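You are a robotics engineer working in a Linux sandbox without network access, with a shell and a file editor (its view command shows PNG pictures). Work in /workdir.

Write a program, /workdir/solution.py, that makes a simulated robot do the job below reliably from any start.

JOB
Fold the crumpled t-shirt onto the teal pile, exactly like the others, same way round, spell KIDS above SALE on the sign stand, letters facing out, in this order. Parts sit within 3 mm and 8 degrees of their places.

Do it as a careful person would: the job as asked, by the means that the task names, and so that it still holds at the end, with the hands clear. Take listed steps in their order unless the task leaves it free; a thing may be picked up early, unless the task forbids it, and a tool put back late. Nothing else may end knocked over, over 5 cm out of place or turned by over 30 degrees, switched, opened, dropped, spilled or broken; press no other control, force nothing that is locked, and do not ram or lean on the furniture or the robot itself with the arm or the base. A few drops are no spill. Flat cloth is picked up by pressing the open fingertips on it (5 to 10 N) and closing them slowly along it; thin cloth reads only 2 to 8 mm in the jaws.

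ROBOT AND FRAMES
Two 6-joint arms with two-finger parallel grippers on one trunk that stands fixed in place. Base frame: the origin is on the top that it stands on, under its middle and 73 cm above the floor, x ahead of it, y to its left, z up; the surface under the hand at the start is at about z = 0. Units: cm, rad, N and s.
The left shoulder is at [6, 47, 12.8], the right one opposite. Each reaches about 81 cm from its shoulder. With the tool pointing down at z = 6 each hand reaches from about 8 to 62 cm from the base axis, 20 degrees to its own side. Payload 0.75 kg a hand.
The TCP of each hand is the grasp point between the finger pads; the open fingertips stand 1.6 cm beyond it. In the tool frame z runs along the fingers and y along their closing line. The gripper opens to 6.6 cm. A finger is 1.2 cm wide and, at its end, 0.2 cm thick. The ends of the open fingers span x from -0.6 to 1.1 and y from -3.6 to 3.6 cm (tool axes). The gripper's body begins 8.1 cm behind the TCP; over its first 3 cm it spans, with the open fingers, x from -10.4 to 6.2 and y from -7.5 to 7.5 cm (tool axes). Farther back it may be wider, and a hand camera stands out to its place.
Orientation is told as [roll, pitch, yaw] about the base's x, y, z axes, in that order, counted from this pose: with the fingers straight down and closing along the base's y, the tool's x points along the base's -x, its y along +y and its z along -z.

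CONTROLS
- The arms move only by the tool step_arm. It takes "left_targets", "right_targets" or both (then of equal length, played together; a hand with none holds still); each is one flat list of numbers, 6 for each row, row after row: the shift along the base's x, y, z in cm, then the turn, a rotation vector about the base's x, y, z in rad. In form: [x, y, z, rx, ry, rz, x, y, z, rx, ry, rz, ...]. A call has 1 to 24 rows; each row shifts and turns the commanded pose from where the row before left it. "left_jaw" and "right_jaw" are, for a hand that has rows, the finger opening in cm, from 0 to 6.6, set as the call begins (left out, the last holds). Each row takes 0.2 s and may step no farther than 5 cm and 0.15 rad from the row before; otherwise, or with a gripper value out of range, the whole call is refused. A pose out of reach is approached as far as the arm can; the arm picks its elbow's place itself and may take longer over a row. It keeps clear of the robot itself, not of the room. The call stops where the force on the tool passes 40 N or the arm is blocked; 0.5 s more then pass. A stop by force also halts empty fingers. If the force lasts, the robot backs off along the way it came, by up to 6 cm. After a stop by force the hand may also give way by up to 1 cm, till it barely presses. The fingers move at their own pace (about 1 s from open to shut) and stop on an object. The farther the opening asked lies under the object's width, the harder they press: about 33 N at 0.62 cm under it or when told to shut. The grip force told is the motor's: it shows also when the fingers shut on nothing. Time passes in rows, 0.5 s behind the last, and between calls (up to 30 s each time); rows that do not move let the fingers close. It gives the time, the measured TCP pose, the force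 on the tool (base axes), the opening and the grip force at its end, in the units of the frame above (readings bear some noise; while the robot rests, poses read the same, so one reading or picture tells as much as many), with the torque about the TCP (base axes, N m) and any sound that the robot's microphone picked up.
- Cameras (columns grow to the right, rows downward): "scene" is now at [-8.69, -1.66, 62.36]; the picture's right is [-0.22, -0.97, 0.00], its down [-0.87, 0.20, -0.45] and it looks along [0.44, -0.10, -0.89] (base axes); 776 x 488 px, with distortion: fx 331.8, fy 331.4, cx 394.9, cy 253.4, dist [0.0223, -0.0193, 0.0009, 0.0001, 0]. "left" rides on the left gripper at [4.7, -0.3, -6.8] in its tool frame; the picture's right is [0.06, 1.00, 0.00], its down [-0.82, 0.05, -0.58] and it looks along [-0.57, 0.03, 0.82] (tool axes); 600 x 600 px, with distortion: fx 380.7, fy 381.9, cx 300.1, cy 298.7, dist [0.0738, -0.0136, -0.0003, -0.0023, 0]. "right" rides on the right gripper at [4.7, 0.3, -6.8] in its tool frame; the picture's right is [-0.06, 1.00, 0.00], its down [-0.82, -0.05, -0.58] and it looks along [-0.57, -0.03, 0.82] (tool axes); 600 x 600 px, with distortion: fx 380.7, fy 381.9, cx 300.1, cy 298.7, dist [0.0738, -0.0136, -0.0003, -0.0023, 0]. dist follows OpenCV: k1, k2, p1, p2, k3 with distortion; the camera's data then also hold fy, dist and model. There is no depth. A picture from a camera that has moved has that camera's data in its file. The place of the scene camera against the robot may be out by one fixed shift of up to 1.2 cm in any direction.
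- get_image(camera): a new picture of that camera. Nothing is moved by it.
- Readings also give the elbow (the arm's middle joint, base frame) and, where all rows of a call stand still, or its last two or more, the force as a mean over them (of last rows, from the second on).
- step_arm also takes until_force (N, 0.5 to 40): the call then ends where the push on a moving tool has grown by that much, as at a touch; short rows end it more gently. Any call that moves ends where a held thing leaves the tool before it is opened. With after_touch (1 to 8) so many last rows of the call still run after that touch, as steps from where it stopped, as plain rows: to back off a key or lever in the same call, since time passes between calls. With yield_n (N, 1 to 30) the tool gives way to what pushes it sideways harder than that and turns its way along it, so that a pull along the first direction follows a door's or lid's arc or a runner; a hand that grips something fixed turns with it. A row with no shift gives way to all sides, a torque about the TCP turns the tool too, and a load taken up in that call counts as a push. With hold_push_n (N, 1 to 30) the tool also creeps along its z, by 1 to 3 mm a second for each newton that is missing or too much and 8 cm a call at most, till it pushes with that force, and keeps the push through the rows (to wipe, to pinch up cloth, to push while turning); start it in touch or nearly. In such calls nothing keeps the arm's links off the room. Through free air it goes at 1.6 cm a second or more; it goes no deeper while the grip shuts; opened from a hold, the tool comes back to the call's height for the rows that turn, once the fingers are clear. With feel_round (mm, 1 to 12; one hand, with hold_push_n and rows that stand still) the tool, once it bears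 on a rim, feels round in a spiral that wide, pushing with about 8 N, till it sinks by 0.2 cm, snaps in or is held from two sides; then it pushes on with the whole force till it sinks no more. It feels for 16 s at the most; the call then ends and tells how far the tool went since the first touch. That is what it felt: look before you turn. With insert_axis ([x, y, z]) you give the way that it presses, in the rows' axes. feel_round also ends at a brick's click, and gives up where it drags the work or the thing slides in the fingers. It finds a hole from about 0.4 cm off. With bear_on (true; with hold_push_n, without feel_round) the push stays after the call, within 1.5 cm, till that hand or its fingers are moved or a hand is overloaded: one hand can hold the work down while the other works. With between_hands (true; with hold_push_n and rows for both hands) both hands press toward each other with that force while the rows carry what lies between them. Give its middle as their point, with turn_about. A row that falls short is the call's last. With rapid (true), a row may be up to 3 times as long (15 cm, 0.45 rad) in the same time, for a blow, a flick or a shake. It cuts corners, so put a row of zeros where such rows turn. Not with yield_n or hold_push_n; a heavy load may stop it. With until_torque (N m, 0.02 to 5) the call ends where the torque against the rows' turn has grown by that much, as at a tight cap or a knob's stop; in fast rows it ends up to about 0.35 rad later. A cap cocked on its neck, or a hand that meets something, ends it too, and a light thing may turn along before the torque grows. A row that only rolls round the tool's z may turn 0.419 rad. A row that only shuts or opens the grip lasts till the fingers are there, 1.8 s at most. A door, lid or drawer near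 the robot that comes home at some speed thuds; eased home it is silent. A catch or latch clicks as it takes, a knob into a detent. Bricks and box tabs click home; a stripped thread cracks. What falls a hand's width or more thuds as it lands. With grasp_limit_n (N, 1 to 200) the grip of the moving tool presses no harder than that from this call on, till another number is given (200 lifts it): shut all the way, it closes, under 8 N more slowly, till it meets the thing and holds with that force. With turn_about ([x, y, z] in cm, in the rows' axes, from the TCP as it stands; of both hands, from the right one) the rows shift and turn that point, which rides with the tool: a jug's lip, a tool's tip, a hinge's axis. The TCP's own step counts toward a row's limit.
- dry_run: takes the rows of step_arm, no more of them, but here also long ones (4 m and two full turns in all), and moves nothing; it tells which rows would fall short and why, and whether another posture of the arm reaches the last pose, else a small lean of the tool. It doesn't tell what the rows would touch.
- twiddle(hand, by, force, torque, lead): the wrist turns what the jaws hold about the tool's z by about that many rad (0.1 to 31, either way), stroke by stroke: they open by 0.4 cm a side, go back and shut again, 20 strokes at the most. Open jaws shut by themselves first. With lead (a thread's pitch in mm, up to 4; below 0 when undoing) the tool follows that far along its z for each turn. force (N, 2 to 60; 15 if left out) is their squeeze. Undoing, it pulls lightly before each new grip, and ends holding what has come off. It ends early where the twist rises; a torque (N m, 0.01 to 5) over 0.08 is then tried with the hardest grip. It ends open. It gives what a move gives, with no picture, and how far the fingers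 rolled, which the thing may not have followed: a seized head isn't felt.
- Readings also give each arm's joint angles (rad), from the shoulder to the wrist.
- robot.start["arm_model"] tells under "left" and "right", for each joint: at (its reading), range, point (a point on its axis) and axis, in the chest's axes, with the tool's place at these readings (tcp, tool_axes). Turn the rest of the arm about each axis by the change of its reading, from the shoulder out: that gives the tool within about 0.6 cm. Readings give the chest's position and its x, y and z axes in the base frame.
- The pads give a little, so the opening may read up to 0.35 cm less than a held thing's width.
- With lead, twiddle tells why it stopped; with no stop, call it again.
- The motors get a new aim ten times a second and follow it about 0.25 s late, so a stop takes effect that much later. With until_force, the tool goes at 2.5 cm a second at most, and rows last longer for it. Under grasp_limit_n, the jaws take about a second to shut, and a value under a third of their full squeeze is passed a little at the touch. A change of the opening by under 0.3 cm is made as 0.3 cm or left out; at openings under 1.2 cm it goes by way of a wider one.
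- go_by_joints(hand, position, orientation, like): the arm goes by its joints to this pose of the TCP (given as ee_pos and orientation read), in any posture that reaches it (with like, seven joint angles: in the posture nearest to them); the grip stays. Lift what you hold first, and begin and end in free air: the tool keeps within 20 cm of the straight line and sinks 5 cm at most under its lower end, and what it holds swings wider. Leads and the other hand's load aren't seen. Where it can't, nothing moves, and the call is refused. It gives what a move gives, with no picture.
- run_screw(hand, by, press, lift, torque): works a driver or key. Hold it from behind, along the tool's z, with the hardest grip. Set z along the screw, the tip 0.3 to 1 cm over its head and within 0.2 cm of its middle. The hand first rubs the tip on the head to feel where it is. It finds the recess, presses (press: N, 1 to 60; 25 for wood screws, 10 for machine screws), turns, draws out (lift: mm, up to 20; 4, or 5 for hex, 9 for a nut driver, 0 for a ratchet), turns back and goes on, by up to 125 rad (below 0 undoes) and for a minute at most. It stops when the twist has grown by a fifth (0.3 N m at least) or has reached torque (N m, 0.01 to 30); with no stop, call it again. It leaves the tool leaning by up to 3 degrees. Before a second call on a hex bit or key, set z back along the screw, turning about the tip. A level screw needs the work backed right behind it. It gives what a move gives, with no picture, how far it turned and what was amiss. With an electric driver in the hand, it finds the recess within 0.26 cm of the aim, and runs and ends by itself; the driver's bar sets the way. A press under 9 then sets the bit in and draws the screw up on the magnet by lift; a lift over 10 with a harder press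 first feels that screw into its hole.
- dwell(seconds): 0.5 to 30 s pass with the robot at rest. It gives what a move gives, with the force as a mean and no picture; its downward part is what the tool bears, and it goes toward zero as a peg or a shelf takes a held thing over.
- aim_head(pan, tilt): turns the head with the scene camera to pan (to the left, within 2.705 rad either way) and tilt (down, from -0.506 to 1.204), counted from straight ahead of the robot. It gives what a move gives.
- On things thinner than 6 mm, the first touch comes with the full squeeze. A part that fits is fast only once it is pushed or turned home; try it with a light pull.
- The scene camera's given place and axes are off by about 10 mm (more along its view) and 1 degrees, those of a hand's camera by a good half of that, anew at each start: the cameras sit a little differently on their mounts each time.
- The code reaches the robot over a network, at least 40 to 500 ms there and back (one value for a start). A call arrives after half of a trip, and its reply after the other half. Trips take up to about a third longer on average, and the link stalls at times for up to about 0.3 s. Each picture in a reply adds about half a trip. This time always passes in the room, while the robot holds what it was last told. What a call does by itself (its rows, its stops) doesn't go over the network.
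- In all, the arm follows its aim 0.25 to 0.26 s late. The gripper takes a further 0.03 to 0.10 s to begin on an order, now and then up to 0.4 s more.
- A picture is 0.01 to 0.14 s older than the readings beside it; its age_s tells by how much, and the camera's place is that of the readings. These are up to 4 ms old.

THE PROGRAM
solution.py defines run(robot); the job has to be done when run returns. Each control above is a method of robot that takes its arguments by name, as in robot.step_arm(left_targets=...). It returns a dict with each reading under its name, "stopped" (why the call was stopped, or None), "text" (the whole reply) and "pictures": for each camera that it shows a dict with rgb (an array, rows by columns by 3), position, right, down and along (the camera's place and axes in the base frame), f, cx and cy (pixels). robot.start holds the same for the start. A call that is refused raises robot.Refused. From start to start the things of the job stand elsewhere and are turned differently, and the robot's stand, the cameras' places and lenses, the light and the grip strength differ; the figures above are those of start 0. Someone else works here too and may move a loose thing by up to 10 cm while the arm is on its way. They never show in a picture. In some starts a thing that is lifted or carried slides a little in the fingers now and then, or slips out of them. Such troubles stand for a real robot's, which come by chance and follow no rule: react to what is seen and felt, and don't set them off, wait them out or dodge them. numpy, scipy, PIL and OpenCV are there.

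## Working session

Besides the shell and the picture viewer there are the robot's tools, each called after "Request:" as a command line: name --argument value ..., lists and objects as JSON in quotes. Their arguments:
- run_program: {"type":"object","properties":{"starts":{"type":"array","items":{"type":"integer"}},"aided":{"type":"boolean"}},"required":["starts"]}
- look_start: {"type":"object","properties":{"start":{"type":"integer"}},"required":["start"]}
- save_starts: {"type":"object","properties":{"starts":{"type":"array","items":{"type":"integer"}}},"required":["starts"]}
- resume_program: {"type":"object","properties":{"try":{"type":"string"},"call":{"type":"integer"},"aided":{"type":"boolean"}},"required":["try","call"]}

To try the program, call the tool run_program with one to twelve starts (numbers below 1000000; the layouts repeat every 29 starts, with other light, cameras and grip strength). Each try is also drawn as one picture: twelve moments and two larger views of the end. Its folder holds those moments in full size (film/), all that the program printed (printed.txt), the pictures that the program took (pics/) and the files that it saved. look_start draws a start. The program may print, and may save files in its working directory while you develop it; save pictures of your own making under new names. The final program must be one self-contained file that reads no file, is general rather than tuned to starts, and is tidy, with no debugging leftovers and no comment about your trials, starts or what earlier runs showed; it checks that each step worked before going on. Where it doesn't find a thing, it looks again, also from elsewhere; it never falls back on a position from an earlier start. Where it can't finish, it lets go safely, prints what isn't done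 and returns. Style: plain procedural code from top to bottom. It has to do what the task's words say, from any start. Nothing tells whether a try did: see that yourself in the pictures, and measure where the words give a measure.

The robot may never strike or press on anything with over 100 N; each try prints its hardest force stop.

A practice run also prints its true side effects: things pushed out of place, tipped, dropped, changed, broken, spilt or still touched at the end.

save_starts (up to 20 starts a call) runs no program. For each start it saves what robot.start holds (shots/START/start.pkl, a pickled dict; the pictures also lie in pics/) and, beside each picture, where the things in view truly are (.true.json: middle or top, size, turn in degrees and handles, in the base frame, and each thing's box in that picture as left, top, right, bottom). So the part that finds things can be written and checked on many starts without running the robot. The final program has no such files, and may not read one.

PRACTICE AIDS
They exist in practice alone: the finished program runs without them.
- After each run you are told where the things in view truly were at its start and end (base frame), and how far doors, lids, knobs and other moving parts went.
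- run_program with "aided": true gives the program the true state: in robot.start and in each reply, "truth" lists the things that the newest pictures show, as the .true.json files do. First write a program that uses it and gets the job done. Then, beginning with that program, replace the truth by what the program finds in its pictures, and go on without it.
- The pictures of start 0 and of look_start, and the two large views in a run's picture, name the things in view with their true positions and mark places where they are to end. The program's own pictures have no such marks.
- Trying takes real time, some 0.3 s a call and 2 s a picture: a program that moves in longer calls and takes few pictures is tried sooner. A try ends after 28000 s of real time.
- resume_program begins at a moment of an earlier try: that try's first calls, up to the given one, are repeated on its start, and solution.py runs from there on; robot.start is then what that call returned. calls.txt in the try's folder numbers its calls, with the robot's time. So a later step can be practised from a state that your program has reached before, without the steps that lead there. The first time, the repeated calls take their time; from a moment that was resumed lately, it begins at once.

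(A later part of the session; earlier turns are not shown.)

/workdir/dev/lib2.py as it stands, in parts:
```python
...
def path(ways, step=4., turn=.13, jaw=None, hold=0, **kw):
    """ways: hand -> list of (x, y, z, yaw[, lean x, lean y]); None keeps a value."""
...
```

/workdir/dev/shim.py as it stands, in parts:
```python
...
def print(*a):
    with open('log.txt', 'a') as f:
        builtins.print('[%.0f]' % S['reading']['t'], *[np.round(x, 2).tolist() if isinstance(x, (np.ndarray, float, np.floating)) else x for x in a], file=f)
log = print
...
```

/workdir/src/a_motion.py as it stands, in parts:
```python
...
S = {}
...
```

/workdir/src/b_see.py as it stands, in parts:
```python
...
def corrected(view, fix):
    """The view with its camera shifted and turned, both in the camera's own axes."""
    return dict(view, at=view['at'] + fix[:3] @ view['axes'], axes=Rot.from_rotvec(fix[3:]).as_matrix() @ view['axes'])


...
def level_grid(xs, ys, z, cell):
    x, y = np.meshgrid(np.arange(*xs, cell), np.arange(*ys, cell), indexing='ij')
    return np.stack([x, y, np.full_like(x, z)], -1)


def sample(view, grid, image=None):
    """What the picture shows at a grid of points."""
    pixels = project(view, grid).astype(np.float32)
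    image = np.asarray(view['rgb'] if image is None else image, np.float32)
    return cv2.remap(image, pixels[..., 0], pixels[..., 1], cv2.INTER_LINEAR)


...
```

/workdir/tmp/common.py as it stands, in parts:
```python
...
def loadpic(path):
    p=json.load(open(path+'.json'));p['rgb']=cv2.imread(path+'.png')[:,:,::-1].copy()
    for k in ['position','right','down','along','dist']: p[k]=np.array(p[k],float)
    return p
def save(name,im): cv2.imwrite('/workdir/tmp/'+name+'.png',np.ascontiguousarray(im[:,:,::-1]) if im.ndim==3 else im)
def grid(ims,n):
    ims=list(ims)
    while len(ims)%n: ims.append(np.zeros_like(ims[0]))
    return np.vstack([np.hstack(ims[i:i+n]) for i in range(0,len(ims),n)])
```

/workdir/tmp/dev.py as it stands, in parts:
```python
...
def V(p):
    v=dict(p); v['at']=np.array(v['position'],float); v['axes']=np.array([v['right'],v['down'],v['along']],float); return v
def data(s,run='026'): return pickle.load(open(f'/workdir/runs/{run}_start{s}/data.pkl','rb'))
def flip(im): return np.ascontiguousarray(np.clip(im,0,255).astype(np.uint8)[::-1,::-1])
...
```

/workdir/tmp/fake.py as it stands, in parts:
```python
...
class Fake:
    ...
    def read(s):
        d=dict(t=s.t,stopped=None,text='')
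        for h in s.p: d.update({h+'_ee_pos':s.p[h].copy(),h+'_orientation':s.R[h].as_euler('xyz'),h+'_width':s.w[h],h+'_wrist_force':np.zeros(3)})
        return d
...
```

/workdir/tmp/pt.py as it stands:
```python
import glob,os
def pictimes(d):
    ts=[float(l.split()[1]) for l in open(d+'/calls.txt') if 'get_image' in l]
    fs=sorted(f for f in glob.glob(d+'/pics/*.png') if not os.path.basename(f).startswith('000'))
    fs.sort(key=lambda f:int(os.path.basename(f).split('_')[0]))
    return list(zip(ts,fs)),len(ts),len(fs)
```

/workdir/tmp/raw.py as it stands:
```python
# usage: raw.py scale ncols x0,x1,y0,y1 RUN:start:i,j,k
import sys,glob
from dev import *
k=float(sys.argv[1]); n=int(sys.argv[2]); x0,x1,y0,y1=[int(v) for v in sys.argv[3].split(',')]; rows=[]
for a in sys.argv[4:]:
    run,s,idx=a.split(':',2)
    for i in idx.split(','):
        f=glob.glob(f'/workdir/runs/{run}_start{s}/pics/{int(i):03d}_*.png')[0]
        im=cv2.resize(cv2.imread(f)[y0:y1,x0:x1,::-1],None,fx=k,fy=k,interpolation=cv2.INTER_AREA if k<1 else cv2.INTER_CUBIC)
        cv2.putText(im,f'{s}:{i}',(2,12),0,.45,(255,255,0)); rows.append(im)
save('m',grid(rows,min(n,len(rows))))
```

```bash
cd /workdir/tmp; cat t11.py | head -30; sed -n '/^def lay_by_hem/,/^def neck_of/p' ../dev/e_spread_053.py
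```

```text
import re,glob,os,sys
from dev import *
from pt import pictimes
from common import loadpic
run=sys.argv[1]; tag=sys.argv[2]; x0,x1,y0,y1=[float(v) for v in sys.argv[3].split(',')]; res=float(sys.argv[4]); z=float(sys.argv[5]); n=int(sys.argv[6]); off=int(sys.argv[7]) if len(sys.argv)>7 else 0
ims=[]
for d in sorted(glob.glob(f'/workdir/runs/{run}_start*')):
    if not os.path.exists(d+'/S.pkl'): continue
    P,a,b=pictimes(d); P=[p for p in P if 'scene' in p[1]]; fix=pickle.load(open(d+'/S.pkl','rb'))['fix']['scene']
    for l in open(d+'/log.txt'):
        if re.search(tag,l):
            t=int(l[1:l.index(']')]); i=min(range(len(P)),key=lambda i:abs(P[i][0]-t))+off; f=P[i][1]
            v=corrected(V(loadpic(f[:-4])),fix); im=flip(sample(v,level_grid((x0,x1),(y0,y1),z,res))); H,W=im.shape[:2]
            for x in range(-100,100,5):
                for y in range(-100,100,5): cv2.circle(im,(int(W-1-(y-y0)/res),int(H-1-(x-x0)/res)),1,(255,0,0) if y%10 or x%10 else (255,255,255),-1)
            cv2.putText(im,f'{d.split("start")[1]}:{os.path.basename(f)[:3]} t{t}',(2,12),0,.45,(255,255,0)); ims.append(im)
save('m',grid(ims,min(n,len(ims))))
def lay_by_hem(cells, middle, way, attempt):
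    """Lifts the shirt by its hem's corners and lays it on its front, still held. False if it has only been turned toward that."""
    along = min((way + PI / 2, way - PI / 2), key=lambda a: max(norm(middle + SIDE[h] * 14 * unit(a) - SHOULDER[h][:2]) for h in HANDS))
    ends = cells[norm(cells - middle) < 21]
    spots, inset = {}, 1.15 + .15 * attempt
    for h in HANDS:
        outward, sideways = unit(way), SIDE[h] * unit(along)
        near = cells[norm(cells - ends[(ends @ (outward + sideways)).argmax()]) < 5]
        spot = outward * (np.percentile(near @ outward, 85) - inset) + sideways * (np.percentile(near @ sideways, 85) - inset)
        spots[h] = np.r_[spot, 0, roll_for(h, spot, along), -(.03 + .015 * attempt) * sideways]
    if nip(spots, attempt + 1, 4.5):
        raise Trouble('the hem cannot be picked up')
    turn = wrap(along - PI / 2)
    rolls = [spots[h][3] - turn for h in HANDS]
    x, y = middle - 6 * unit(way)
    carry(abreast([(x, 13, y, turn), (36, 31, S['lane'], turn / 2)], 26.5, rolls))
    apart = stretch(34, 45.5, 26.5, 30, rolls) + .7
    if print_shows(curtain(34, 12, (4, 34))):
        carry(abreast([(35, 45, 6, -PI / 4)] + [(34, z, y, -PI / 2) for z, y in ((41, 13), (15, 15), (7, 4), (2, -14))], apart, rolls))
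        return False
    carry(abreast([(11, 46)], apart, rolls))
    carry(abreast([(17, 41), (44, 10), (51, 4), (56.5, 1.6)], apart, rolls), step=4.9)
    return True


def neck_of(own):
```

```bash
cd /workdir/tmp; python t11.py 062 '\] pose' 2,66,-34,36 .27 .3 5; grep -h '\] pose' ../runs/053_*/log.txt | cut -c1-110
```

```text
[201] pose [22.53, 3.06, 0.0, -0.24] length 35.09 body 13.69 sleeves 17.27 21.29 tips [-34.6, 2.09] [-35.58, -
[230] pose [19.97, 2.01, 0.0, -0.18] length 37.56 body 13.86 sleeves 18.69 24.0 tips [-37.77, 2.28] [-37.36, -
[346] pose [16.56, -1.33, 0.0, -0.09] length 40.95 body 15.47 sleeves 18.06 19.77 tips [-41.17, 3.95] [-40.69,
[376] pose [16.94, 0.84, 0.0, -0.14] length 40.77 body 15.64 sleeves 17.54 20.68 tips [-40.84, 4.48] [-40.68, 
[403] pose [16.95, -0.19, 0.0, -0.12] length 40.42 body 15.45 sleeves 17.42 20.44 tips [-40.61, 4.38] [-40.22,
[520] pose [14.44, -1.85, 0.0, -0.06] length 42.78 body 15.58 sleeves 17.91 20.15 tips [-42.87, 5.09] [-42.68,
[242] pose [15.46, -8.96, 0.0, 0.12] length 41.86 body 15.33 sleeves 23.11 17.67 tips [-41.91, 3.98] [-41.79, 
[426] pose [14.19, -4.7, 0.0, 0.02] length 42.82 body 15.44 sleeves 19.7 19.08 tips [-42.77, 4.5] [-42.87, -5.
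[235] pose [13.81, -6.81, 0.0, 0.06] length 43.41 body 15.39 sleeves 21.96 19.33 tips [-43.22, 4.88] [-43.59, 
[241] pose [21.53, -6.02, 0.0, 0.06] length 36.01 body 14.69 sleeves 18.23 16.1 tips [-35.77, 1.95] [-36.22, -
[279] pose [18.34, -1.61, 0.0, -0.05] length 38.19 body 14.08 sleeves 16.08 17.72 tips [-38.19, 1.9] [-38.2, -
[247] pose [19.19, 1.14, 0.0, -0.02] length 37.43 body 15.0 sleeves 16.62 17.65 tips [-37.43, 3.96] [-37.42, -
[280] pose [17.92, 1.56, 0.0, -0.06] length 38.87 body 15.31 sleeves 17.04 17.37 tips [-38.92, 3.71] [-38.82, 
[404] pose [15.83, -5.4, 0.0, 0.14] length 41.64 body 15.26 sleeves 21.73 19.81 tips [-41.44, 7.57] [-41.7, -2
[220] pose [22.32, 0.53, 0.0, -0.07] length 34.16 body 14.55 sleeves 18.0 20.87 tips [-34.01, 3.92] [-34.3, -2
[256] pose [21.58, 1.93, 0.0, -0.15] length 36.0 body 14.89 sleeves 17.96 23.51 tips [-35.78, 5.74] [-36.2, -4
[387] pose [15.55, -8.7, 0.0, 0.13] length 41.88 body 15.44 sleeves 21.54 18.59 tips [-41.51, 5.88] [-42.24, -
[158] pose [14.34, -3.95, 0.0, 0.01] length 42.68 body 15.44 sleeves 20.55 18.21 tips [-42.61, 4.37] [-42.74, 
[304] pose [13.98, -2.44, 0.0, -0.04] length 43.57 body 15.29 sleeves 20.26 20.77 tips [-43.42, 6.03] [-43.7, 
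[125] pose [14.59, -4.05, 0.0, 0.01] length 42.34 body 15.38 sleeves 22.39 19.11 tips [-42.48, 4.6] [-42.18, -
[291] pose [15.58, -8.05, 0.0, 0.11] length 41.91 body 14.97 sleeves 20.74 18.49 tips [-41.43, 5.42] [-42.37, 
[195] pose [20.43, 0.23, 0.0, -0.03] length 36.38 body 15.2 sleeves 17.91 18.61 tips [-36.32, 3.92] [-36.45, -
[227] pose [19.31, -1.29, 0.0, 0.03] length 37.11 body 14.49 sleeves 18.63 17.65 tips [-36.95, 2.67] [-37.27, 
[348] pose [14.07, -2.16, 0.0, 0.02] length 42.99 body 15.72 sleeves 21.31 18.93 tips [-43.08, 4.38] [-42.89, 
[294] pose [14.15, -6.5, 0.0, 0.06] length 43.1 body 15.62 sleeves 21.61 18.88 tips [-42.84, 4.43] [-43.36, -5
```

View /workdir/tmp/m.png

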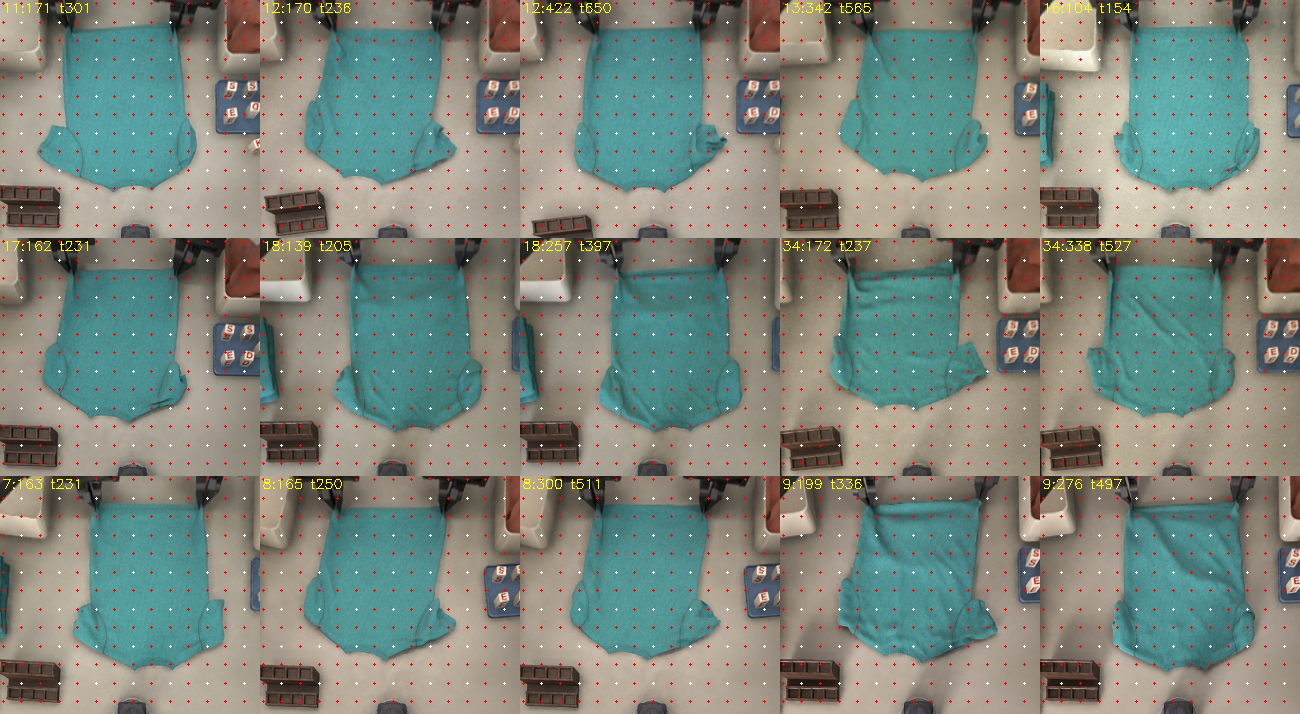

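```bash
cd /workdir/tmp; for s in 8 7 12 34; do awk -F'[][]' '$2>215 && $2<252' ../runs/062_start$s/log.txt | grep 'nip\|sag\|pose' | cut -c1-90 | head -6; ls ../runs/062_start$s/pics | grep png | awk -F_ '$1>150 && $1<174' | sed 's/_scene.png//' | tr '\n' ' '; echo; done; ls ../runs/062_start8/film
```

```text
[216] sag 39.55 39.32 3.75 0.7
[240] nip left [43.23, 14.13, 1.84, 0.07, 0.01, -0.03] w 0.41 F [-1.2, 0.2, 7.6] aim [43.2
[240] nip right [46.6, -12.39, 1.79, 0.07, 0.01, 0.03] w 0.47 F [-0.9, 1.1, 7.0] aim [46.6
[245] sag 26.5 26.33 0.25 0.0
[250] pose [17.21, 7.78, 0.0, -0.19] length 40.74 body 15.09 sleeves 18.9 22.47 tips [-40.
153 162 165 169 
[220] nip left [49.33, 9.38, 1.85, -0.04, 0.0, -0.03] w 0.34 F [5.0, -5.2, 7.0] aim [49.33
[220] nip right [49.24, -15.99, 1.77, -0.03, 0.01, 0.03] w 0.26 F [-0.6, 0.6, 5.7] aim [49
[224] sag 26.5 26.1 0.25 0.0
[231] pose [13.8, -5.51, 0.0, 0.04] length 43.33 body 15.32 sleeves 21.0 19.11 tips [-43.3
[251] nip left [27.01, 14.02, 2.01, 0.05, -0.01, -0.03] w 0.21 F [-2.4, 3.6, 5.9] aim [27.
151 160 163 164 172 
[226] nip left [44.47, 17.56, 1.5, 0.13, 0.01, -0.03] w 0.41 F [-1.8, 1.5, 7.0] aim [44.47
[226] nip right [48.95, -8.75, 2.06, 0.15, 0.01, 0.03] w 0.29 F [0.4, 1.7, 6.8] aim [48.95
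[230] sag 26.5 26.21 0.25 0.0
[236] pose [17.2, 8.45, 0.0, -0.19] length 40.82 body 15.13 sleeves 18.13 23.43 tips [-40.
[250] nip left [29.15, 22.68, 1.82, -0.8, 0.0, 0.0] w 0.38 F [0.5, -1.1, 5.2] aim [29.15, 
151 152 154 158 167 170 
[227] nip left [40.89, 16.65, 1.67, 0.25, 0.01, -0.03] w 0.43 F [0.8, -1.4, 7.2] aim [40.8
[227] nip right [46.64, -9.42, 1.69, 0.24, -0.0, 0.03] w 0.33 F [4.3, 4.7, 6.4] aim [46.64
[231] sag 26.5 26.13 0.25 0.0
[237] pose [19.96, 4.07, 0.0, -0.02] length 37.2 body 14.73 sleeves 17.91 22.1 tips [-36.8
153 154 156 160 169 172 
00_0s.png
01_138s.png
02_270s.png
03_387s.png
04_461s.png
05_526s.png
06_595s.png
07_636s.png
08_660s.png
09_686s.png
10_699s.png
11_721s.png
```

```bash
cd /workdir/tmp; python raw.py 1 3 160,640,0,488 062:8:153,162,165 062:7:151,160,163
```

```text
(no output)
```

View /workdir/tmp/m.png

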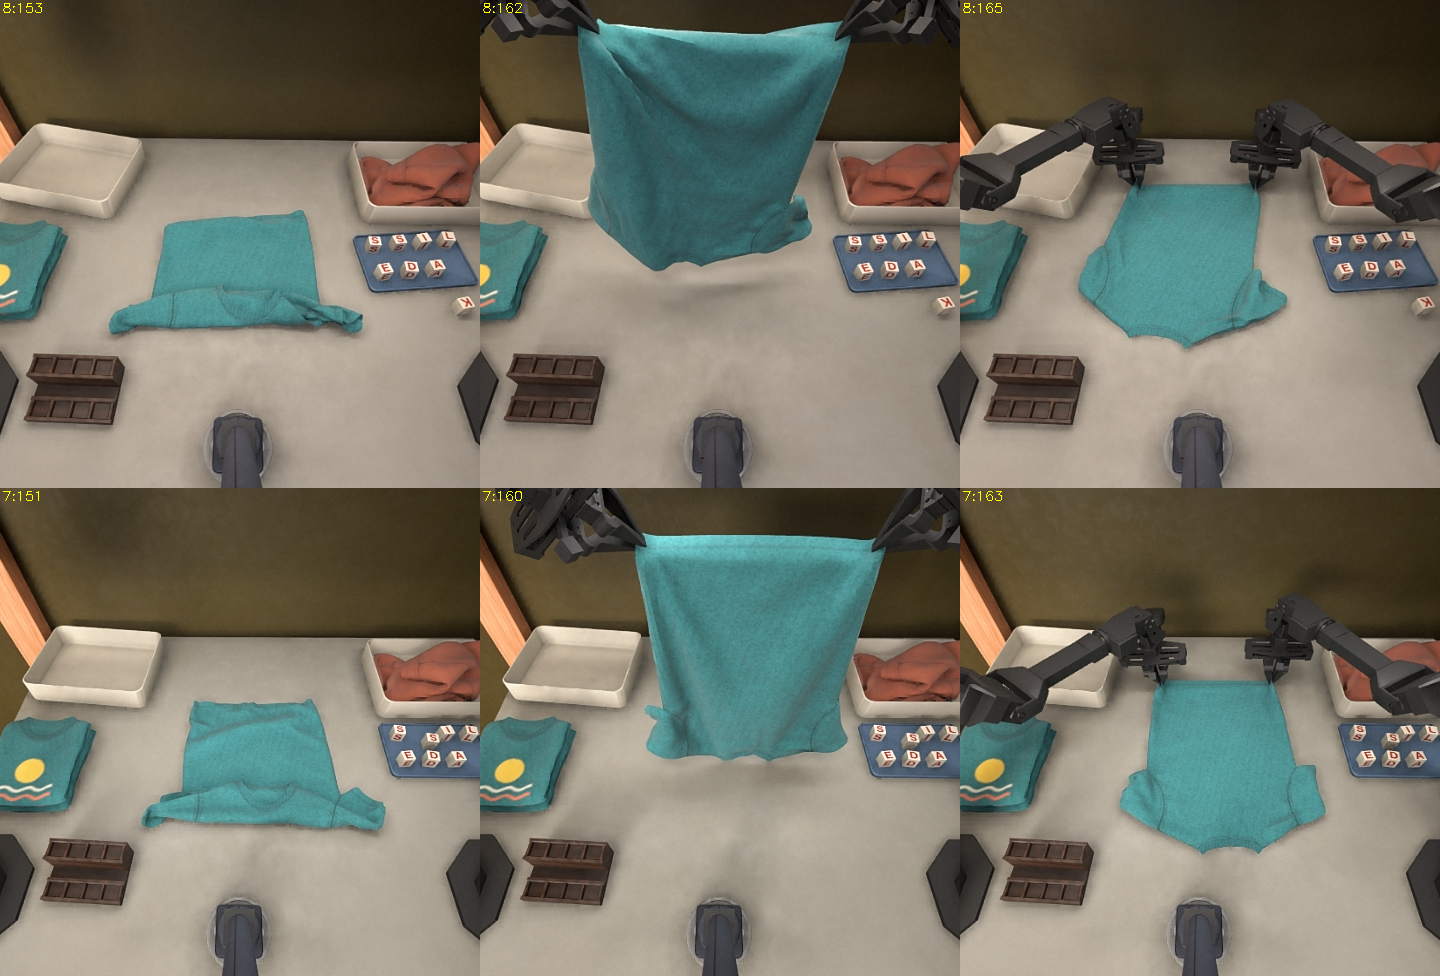

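```bash
cd /workdir/tmp; cat > h1.py <<'EOF'
import re,glob,os,sys
from dev import *
from pt import pictimes
from common import loadpic
run=sys.argv[1]; ims=[]
for d in sorted(glob.glob(f'/workdir/runs/{run}_start*')):
    P,a,b=pictimes(d); P=[p for p in P if 'scene' in p[1]]; fix=pickle.load(open(d+'/S.pkl','rb'))['fix']['scene']
    L=open(d+'/log.txt').read().split('\n')
    for k,l in enumerate(L):
        if '] pose' in l:
            j=max(i for i in range(k) if '] hem' in L[i]); t=int(L[j][1:L[j].index(']')])
            nips=[x for x in L[j:k] if '] nip' in x][-2:]
            lay=[x for x in L[:j] if '] laid' in x][-1]; sag=[x for x in L[:j] if '] sag' in x][-1]
            i=min(range(len(P)),key=lambda i:abs(P[i][0]-t)); f=P[i][1]
            v=corrected(V(loadpic(f[:-4])),fix); im=flip(sample(v,level_grid((12,58),(-30,32),.3,.23))); H,W=im.shape[:2]
            q=l.split(); ln=float(q[q.index('length')+1])
            cv2.putText(im,f'{d.split("start")[1]} t{t} len{ln:.1f} a{q[5][:-1]} ap{lay.split()[2]} s{sag.split()[4]}',(2,12),0,.42,(255,255,0)); 
            for x in range(20,60,10): cv2.circle(im,(W//2,int(H-1-(x-12)/.23)),1,(255,0,0),-1)
            ims.append(im)
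save('m',grid(ims,5))
EOF
python h1.py 062
```

```text
(no output)
```

View /workdir/tmp/m.png

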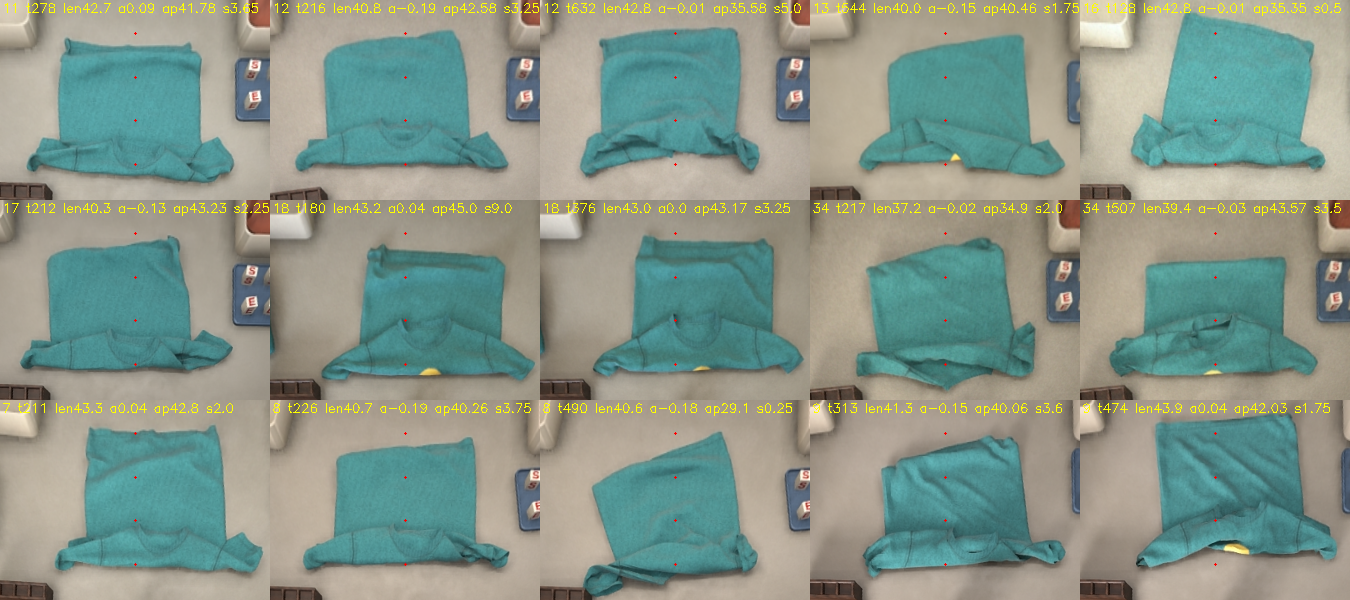

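```bash
cd /workdir/tmp; cat > h2.py <<'EOF'
# h2.py RUN ncols start:t0:t1 ...  -> top views at each 'laid' line with the next nips marked
import re,glob,os,sys
from dev import *
from pt import pictimes
from common import loadpic
run=sys.argv[1]; ims=[]; res=float(os.environ.get('RES',.33))
for a in sys.argv[3:]:
    s,t0,t1=a.split(':'); d=f'/workdir/runs/{run}_start{s}'
    P,a,b=pictimes(d); P=[p for p in P if 'scene' in p[1]]; fix=pickle.load(open(d+'/S.pkl','rb'))['fix']['scene']
    L=open(d+'/log.txt').read().split('\n')
    for k,l in enumerate(L):
        if re.search(r'\] laid \d',l):
            t=int(l[1:l.index(']')])
            if not int(t0)<=t<=int(t1): continue
            i=min(range(len(P)),key=lambda i:abs(P[i][0]-t)); f=P[i][1]
            v=corrected(V(loadpic(f[:-4])),fix); im=flip(sample(v,level_grid((10,62),(-33,33),.3,res))); H,W=im.shape[:2]
            q=l.split(); cv2.putText(im,f'{s} t{t} {float(q[2]):.0f}{"d" if q[3]=="True" else "u"} {L[k+1].split()[-1][:4]}',(2,12),0,.42,(255,255,0))
            for x in L[k+1:]:
                if re.search(r'laid|pose|sag',x): break
                m=re.search(r'\] nip (\w+) \[([-\d.]+), ([-\d.]+)',x)
                if m: cv2.circle(im,(int(W-1-(float(m[3])+33)/res),int(H-1-(float(m[2])-10)/res)),3,(255,0,0) if m[1]=='right' else (255,255,255),-1)
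            ims.append(im)
save('m',grid(ims,int(sys.argv[2])))
EOF
python h2.py 062 8 15:0:290 15:300:560 78:0:350 13:0:350 11:500:720 18:0:180
```

```text
(no output)
```

View /workdir/tmp/m.png

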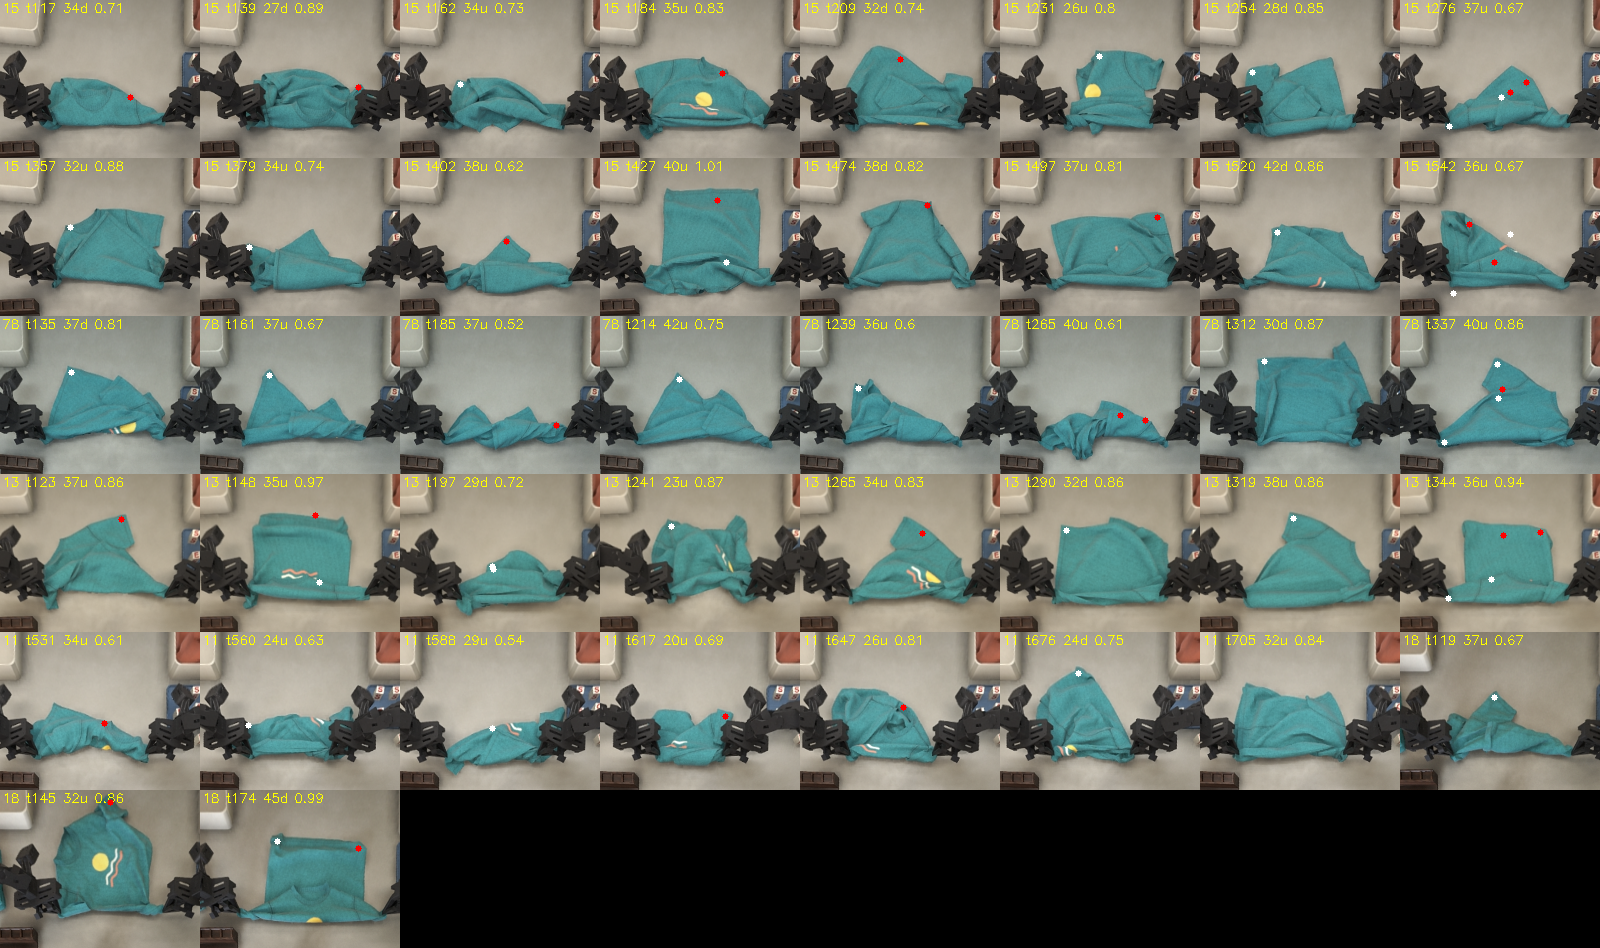

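```bash
cd /workdir/tmp; cat > h3.py <<'EOF'
# h3.py RUN ncols start:t0:t1 ...  -> top views of all head pictures in a time span, with the next nip marked
import re,glob,os,sys
from dev import *
from pt import pictimes
from common import loadpic
run=sys.argv[1]; ims=[]; res=float(os.environ.get('RES',.33)); X0,X1,Y0,Y1=eval(os.environ.get('BOX','8,62,-33,33')); Z=float(os.environ.get('Z',.3))
for a in sys.argv[3:]:
    s,t0,t1=a.split(':'); d=f'/workdir/runs/{run}_start{s}'
    P,a,b=pictimes(d); P=[p for p in P if 'scene' in p[1]]; fix=pickle.load(open(d+'/S.pkl','rb'))['fix']['scene']
    N=[(int(m[1]),m[2],float(m[3]),float(m[4]),m[5]) for m in re.finditer(r'\[(\d+)\] nip (\w+) \[([-\d.]+), ([-\d.]+).* w ([\d.]+)',open(d+'/log.txt').read())]
    for k,(t,f) in enumerate(P):
        if not int(t0)<=t<=int(t1) or (k+1<len(P) and P[k+1][0]-t<1): continue
        v=corrected(V(loadpic(f[:-4])),fix); im=flip(sample(v,level_grid((X0,X1),(Y0,Y1),Z,res))); H,W=im.shape[:2]
        cv2.putText(im,f'{s} t{t:.0f} #{os.path.basename(f)[:3]}',(2,12),0,.42,(255,255,0))
        for n in N:
            if t<n[0]<=(P[k+1][0]+.5 if k+1<len(P) else 1e9):
                u=(int(W-1-(n[3]-Y0)/res),int(H-1-(n[2]-X0)/res)); cv2.circle(im,u,3,(255,0,0) if n[1]=='right' else (255,255,255),-1); cv2.putText(im,n[4],(u[0]+4,u[1]),0,.35,(255,255,0))
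        ims.append(im)
save('m',grid(ims,min(len(ims),int(sys.argv[2]))))
EOF
python h3.py 062 8 8:144:195 12:134:188 13:147:199 34:319:370 17:128:184 15:426:476
```

```text
(no output)
```

View /workdir/tmp/m.png

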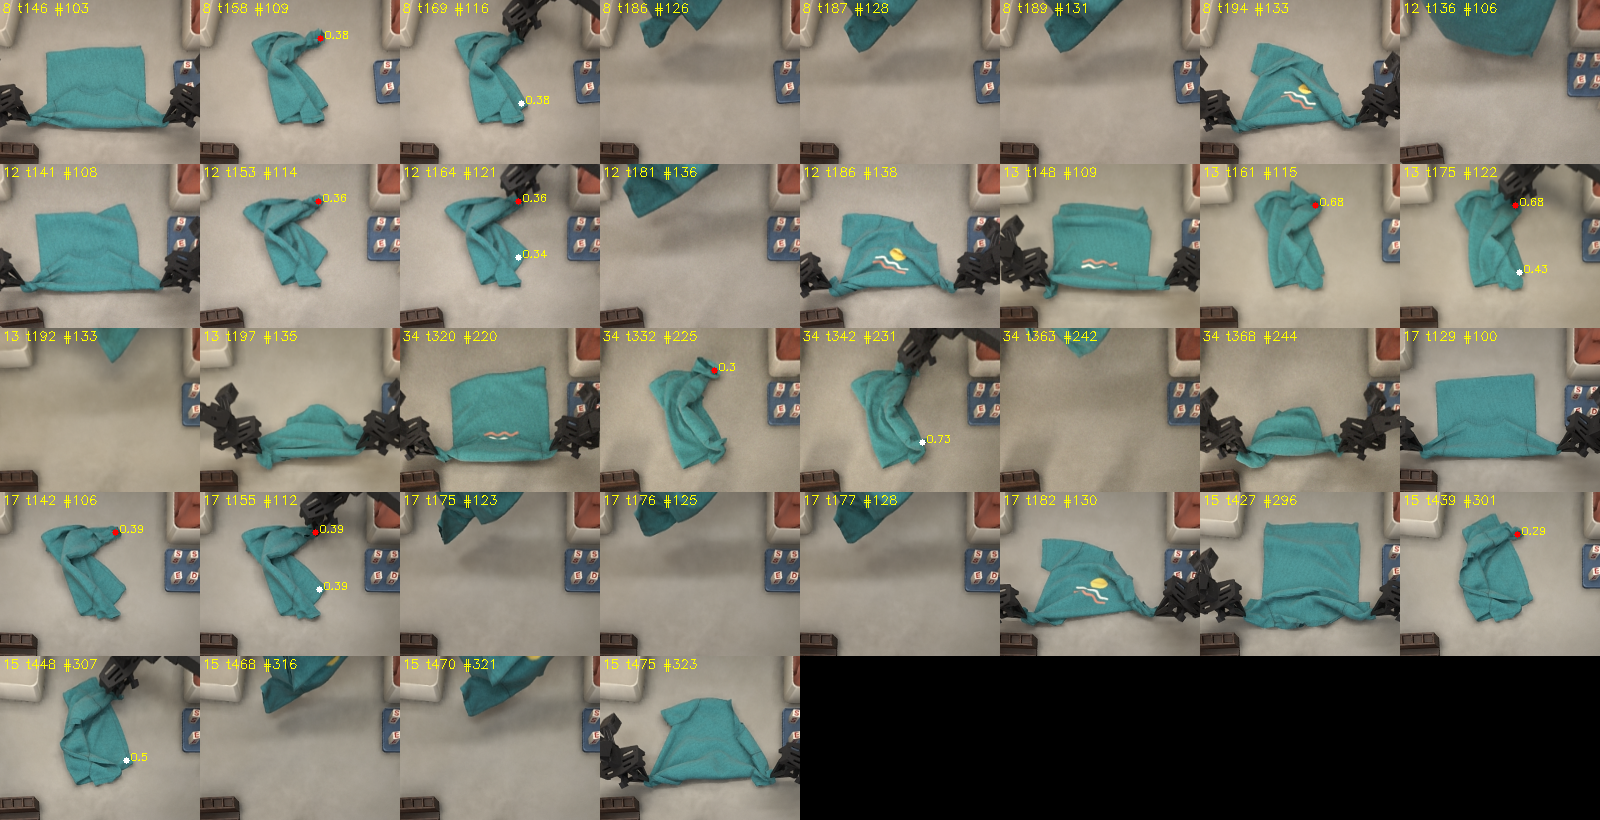

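```bash
cd /workdir/tmp; RES=.19 BOX=10,66,-22,24 python h3.py 062 6 9:497:599 11:301:445 12:650:705 16:154:253 2>&1 | tail -3; python - <<'EOF'
import cv2; im=cv2.imread('m.png'); print(im.shape)
EOF
```

```text
(1770, 1458, 3)
```

View /workdir/tmp/m.png

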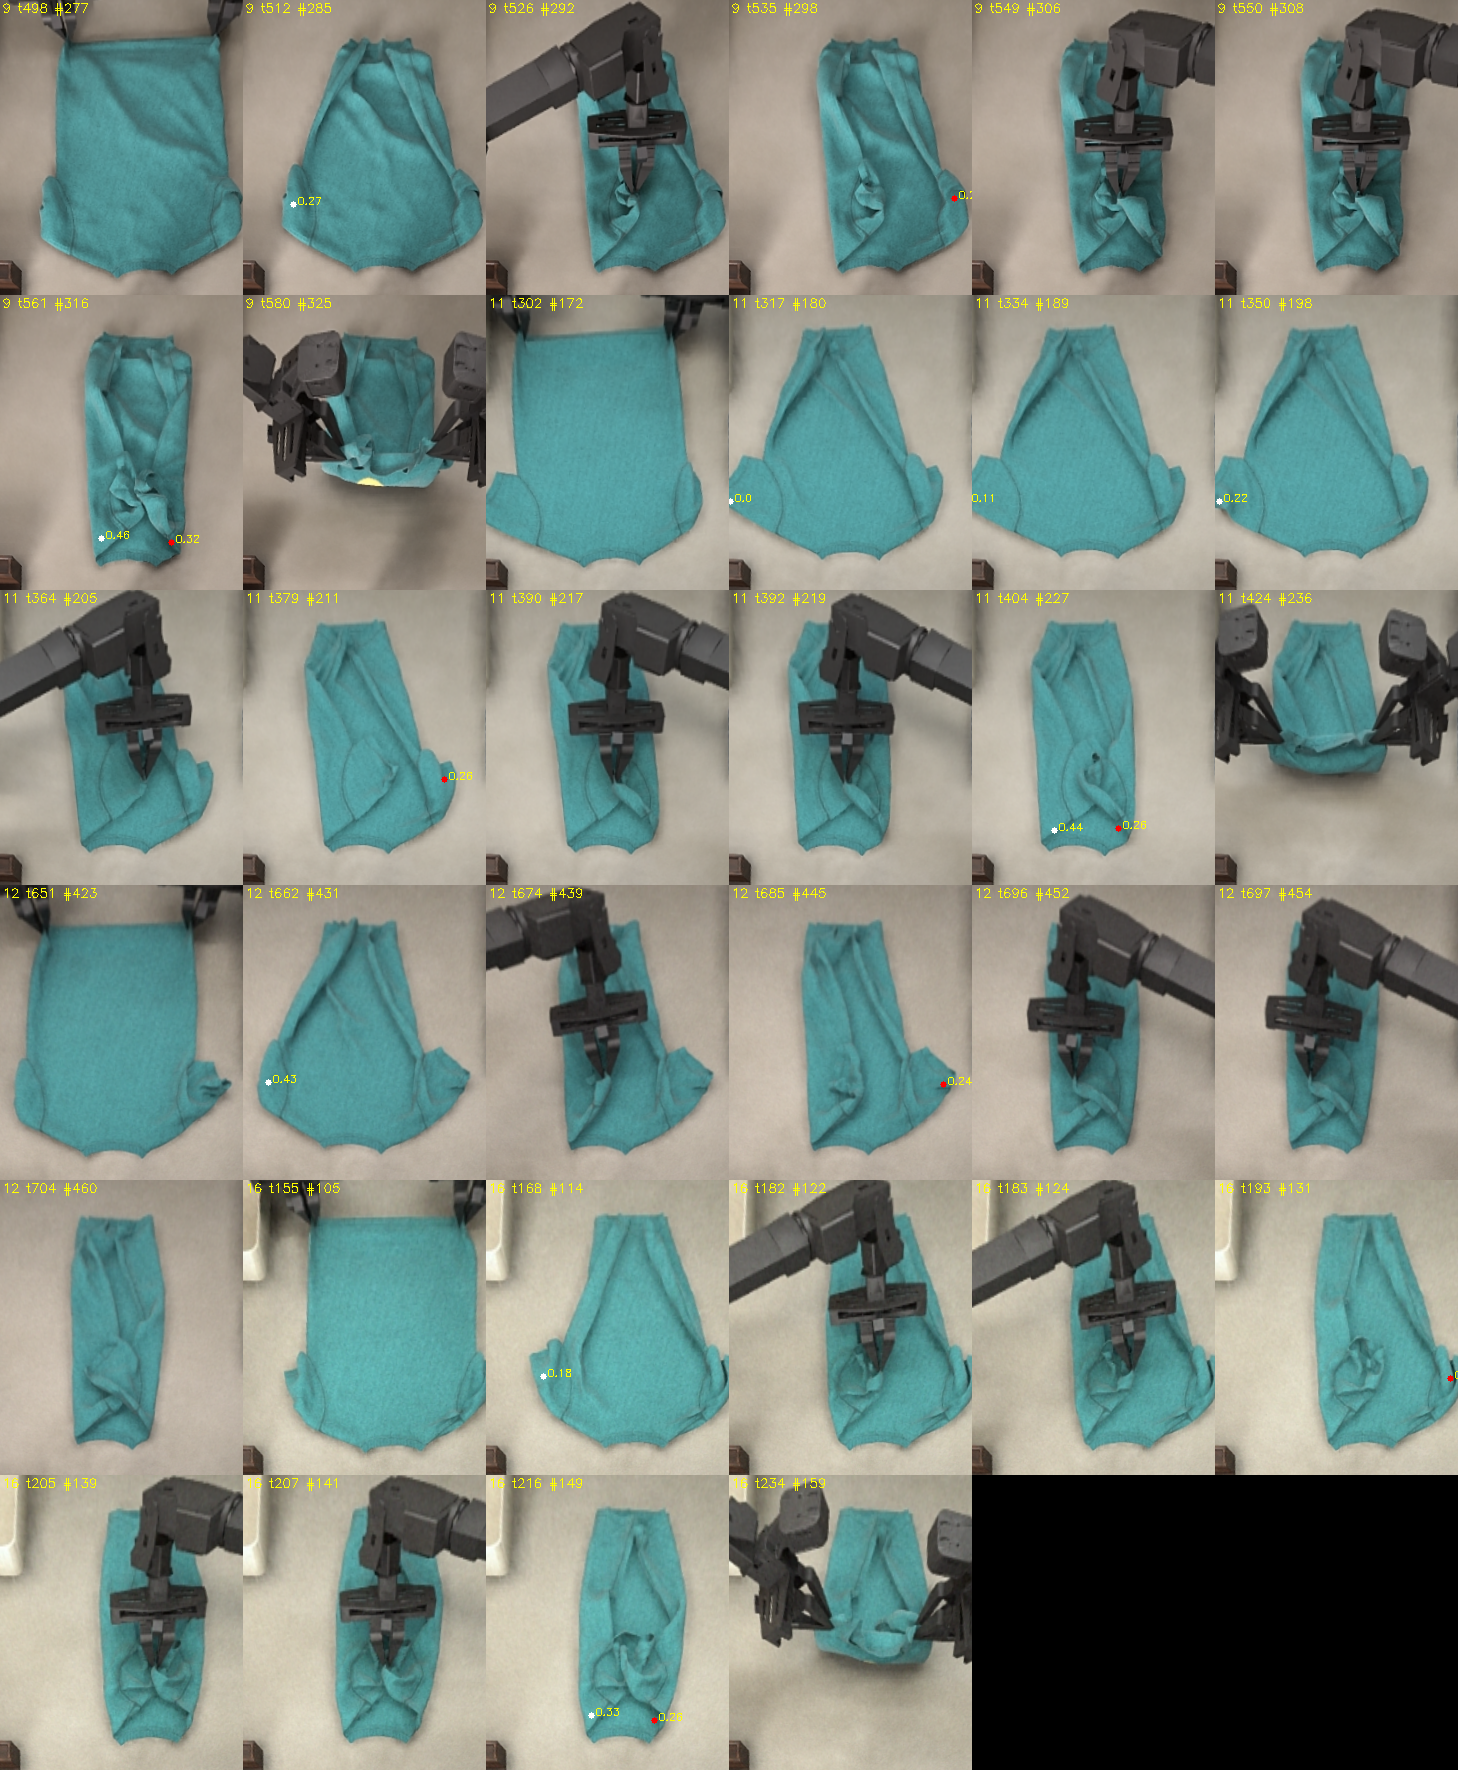

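```bash
cd /workdir/tmp; python t11.py 062 '\] bundle' 36,68,-18,18 .13 1.5 5; cp m.png m1.png; Z=5.5 RES=.17 BOX=8,50,-18,60 python h3.py 062 3 7:393:448 18:556:617; python - <<'EOF'
import cv2,numpy as np
a,b=cv2.imread('m1.png'),cv2.imread('m.png'); w=max(a.shape[1],b.shape[1])
cv2.imwrite('m.png',np.vstack([np.pad(i,((0,0),(0,w-i.shape[1]),(0,0))) for i in (a,b)]))
EOF
grep -h 'touch\|leg\|STOP' ../runs/062_start16/log.txt | cut -c1-120 | sed 's/, /,/g; s/ w [0-9.]*//' | cut -c1-80;  grep -h 'TRUE' ../runs/062_start7/log.txt | tail -6 | cut -c1-250 | sed 's/, /,/g'
```

```text
[262] touch left [29.85,20.36,2.5,1.41,-0.03,-0.26] F [0.9,-0.3,2.4] aim [29.85,
[269] leg left [31.96,51.76,2.45,1.58,-0.01,-0.28] F [3.9,1.8,-0.4] aim [32.1,51
[270] leg left [32.51,48.18,3.03,1.53,-0.03,-0.27] F [2.6,1.9,0.4] aim [32.71,47
[272] leg left [32.93,44.64,3.29,1.48,-0.03,-0.27] F [0.9,3.6,3.9] aim [32.99,44
[273] leg left [33.08,41.39,3.46,1.44,-0.03,-0.26] F [-1.3,6.2,13.8] aim [32.97,
[275] STOP stopped in row 3 (left hand): F at 40 N  [] [33.13,38.29,3.57,1.42,-0
[275] leg left [33.13,38.29,3.57,1.42,-0.03,-0.26] F [-0.3,-1.1,5.8] aim [33.13,
[276] leg left [32.53,33.64,3.53,1.39,-0.04,-0.26] F [-1.4,5.5,7.4] aim [32.22,3
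[278] STOP stopped in row 3 (left hand): F at 40 N  [] [32.32,30.89,3.56,1.39,-0
[278] leg left [32.32,30.89,3.56,1.39,-0.04,-0.26] F [0.6,-1.4,2.4] aim [32.32,3
[280] leg left [31.25,26.21,3.56,1.39,-0.04,-0.27] F [-2.9,5.4,7.8] aim [30.82,2
[281] leg left [30.69,22.68,3.56,1.4,-0.03,-0.27] F [-1.0,3.0,5.8] aim [29.97,21
[282] leg left [30.11,19.13,3.54,1.44,-0.02,-0.27] F [0.6,7.3,14.3] aim [29.09,1
[284] leg left [29.22,15.34,3.56,1.47,-0.0,-0.27] F [-0.5,8.9,15.6] aim [28.2,14
[285] leg left [28.52,11.44,3.56,1.53,0.01,-0.28] F [-0.9,9.2,16.0] aim [27.35,1
[287] leg left [27.98,7.68,3.59,1.58,0.03,-0.28] F [-2.1,10.6,18.0] aim [26.58,7
[420] TRUE folded {'centre': [30.4,22.6,1.0],'yaw': -96.0,'tilt': 0}
[447] TRUE folded {'centre': [34.0,41.4,3.1],'yaw': -96.0,'tilt': 0}
[447] TRUE folded {'centre': [33.1,41.1,1.0],'yaw': -92.0,'tilt': 0}
[447] TRUE teal t {'centre': [31.9,46.5,4.4],'corners': [[23.2,53.6,1.1],[21.8,37.9,5.7],[42.2,37.9,6.2],[43.8,53.7,0.3]],'top_z': 8.3,'own_corners': [[38.7,50.0,5.0],[36.4,43.5,5.5],[34.7,34.4,4.4],[30.5,52.8,3.3]],'lies_
[447] TRUE folded {'centre': [34.0,41.4,3.1],'yaw': -96.0,'tilt': 0}
[447] TRUE folded {'centre': [33.1,41.1,1.0],'yaw': -92.0,'tilt': 0}
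```

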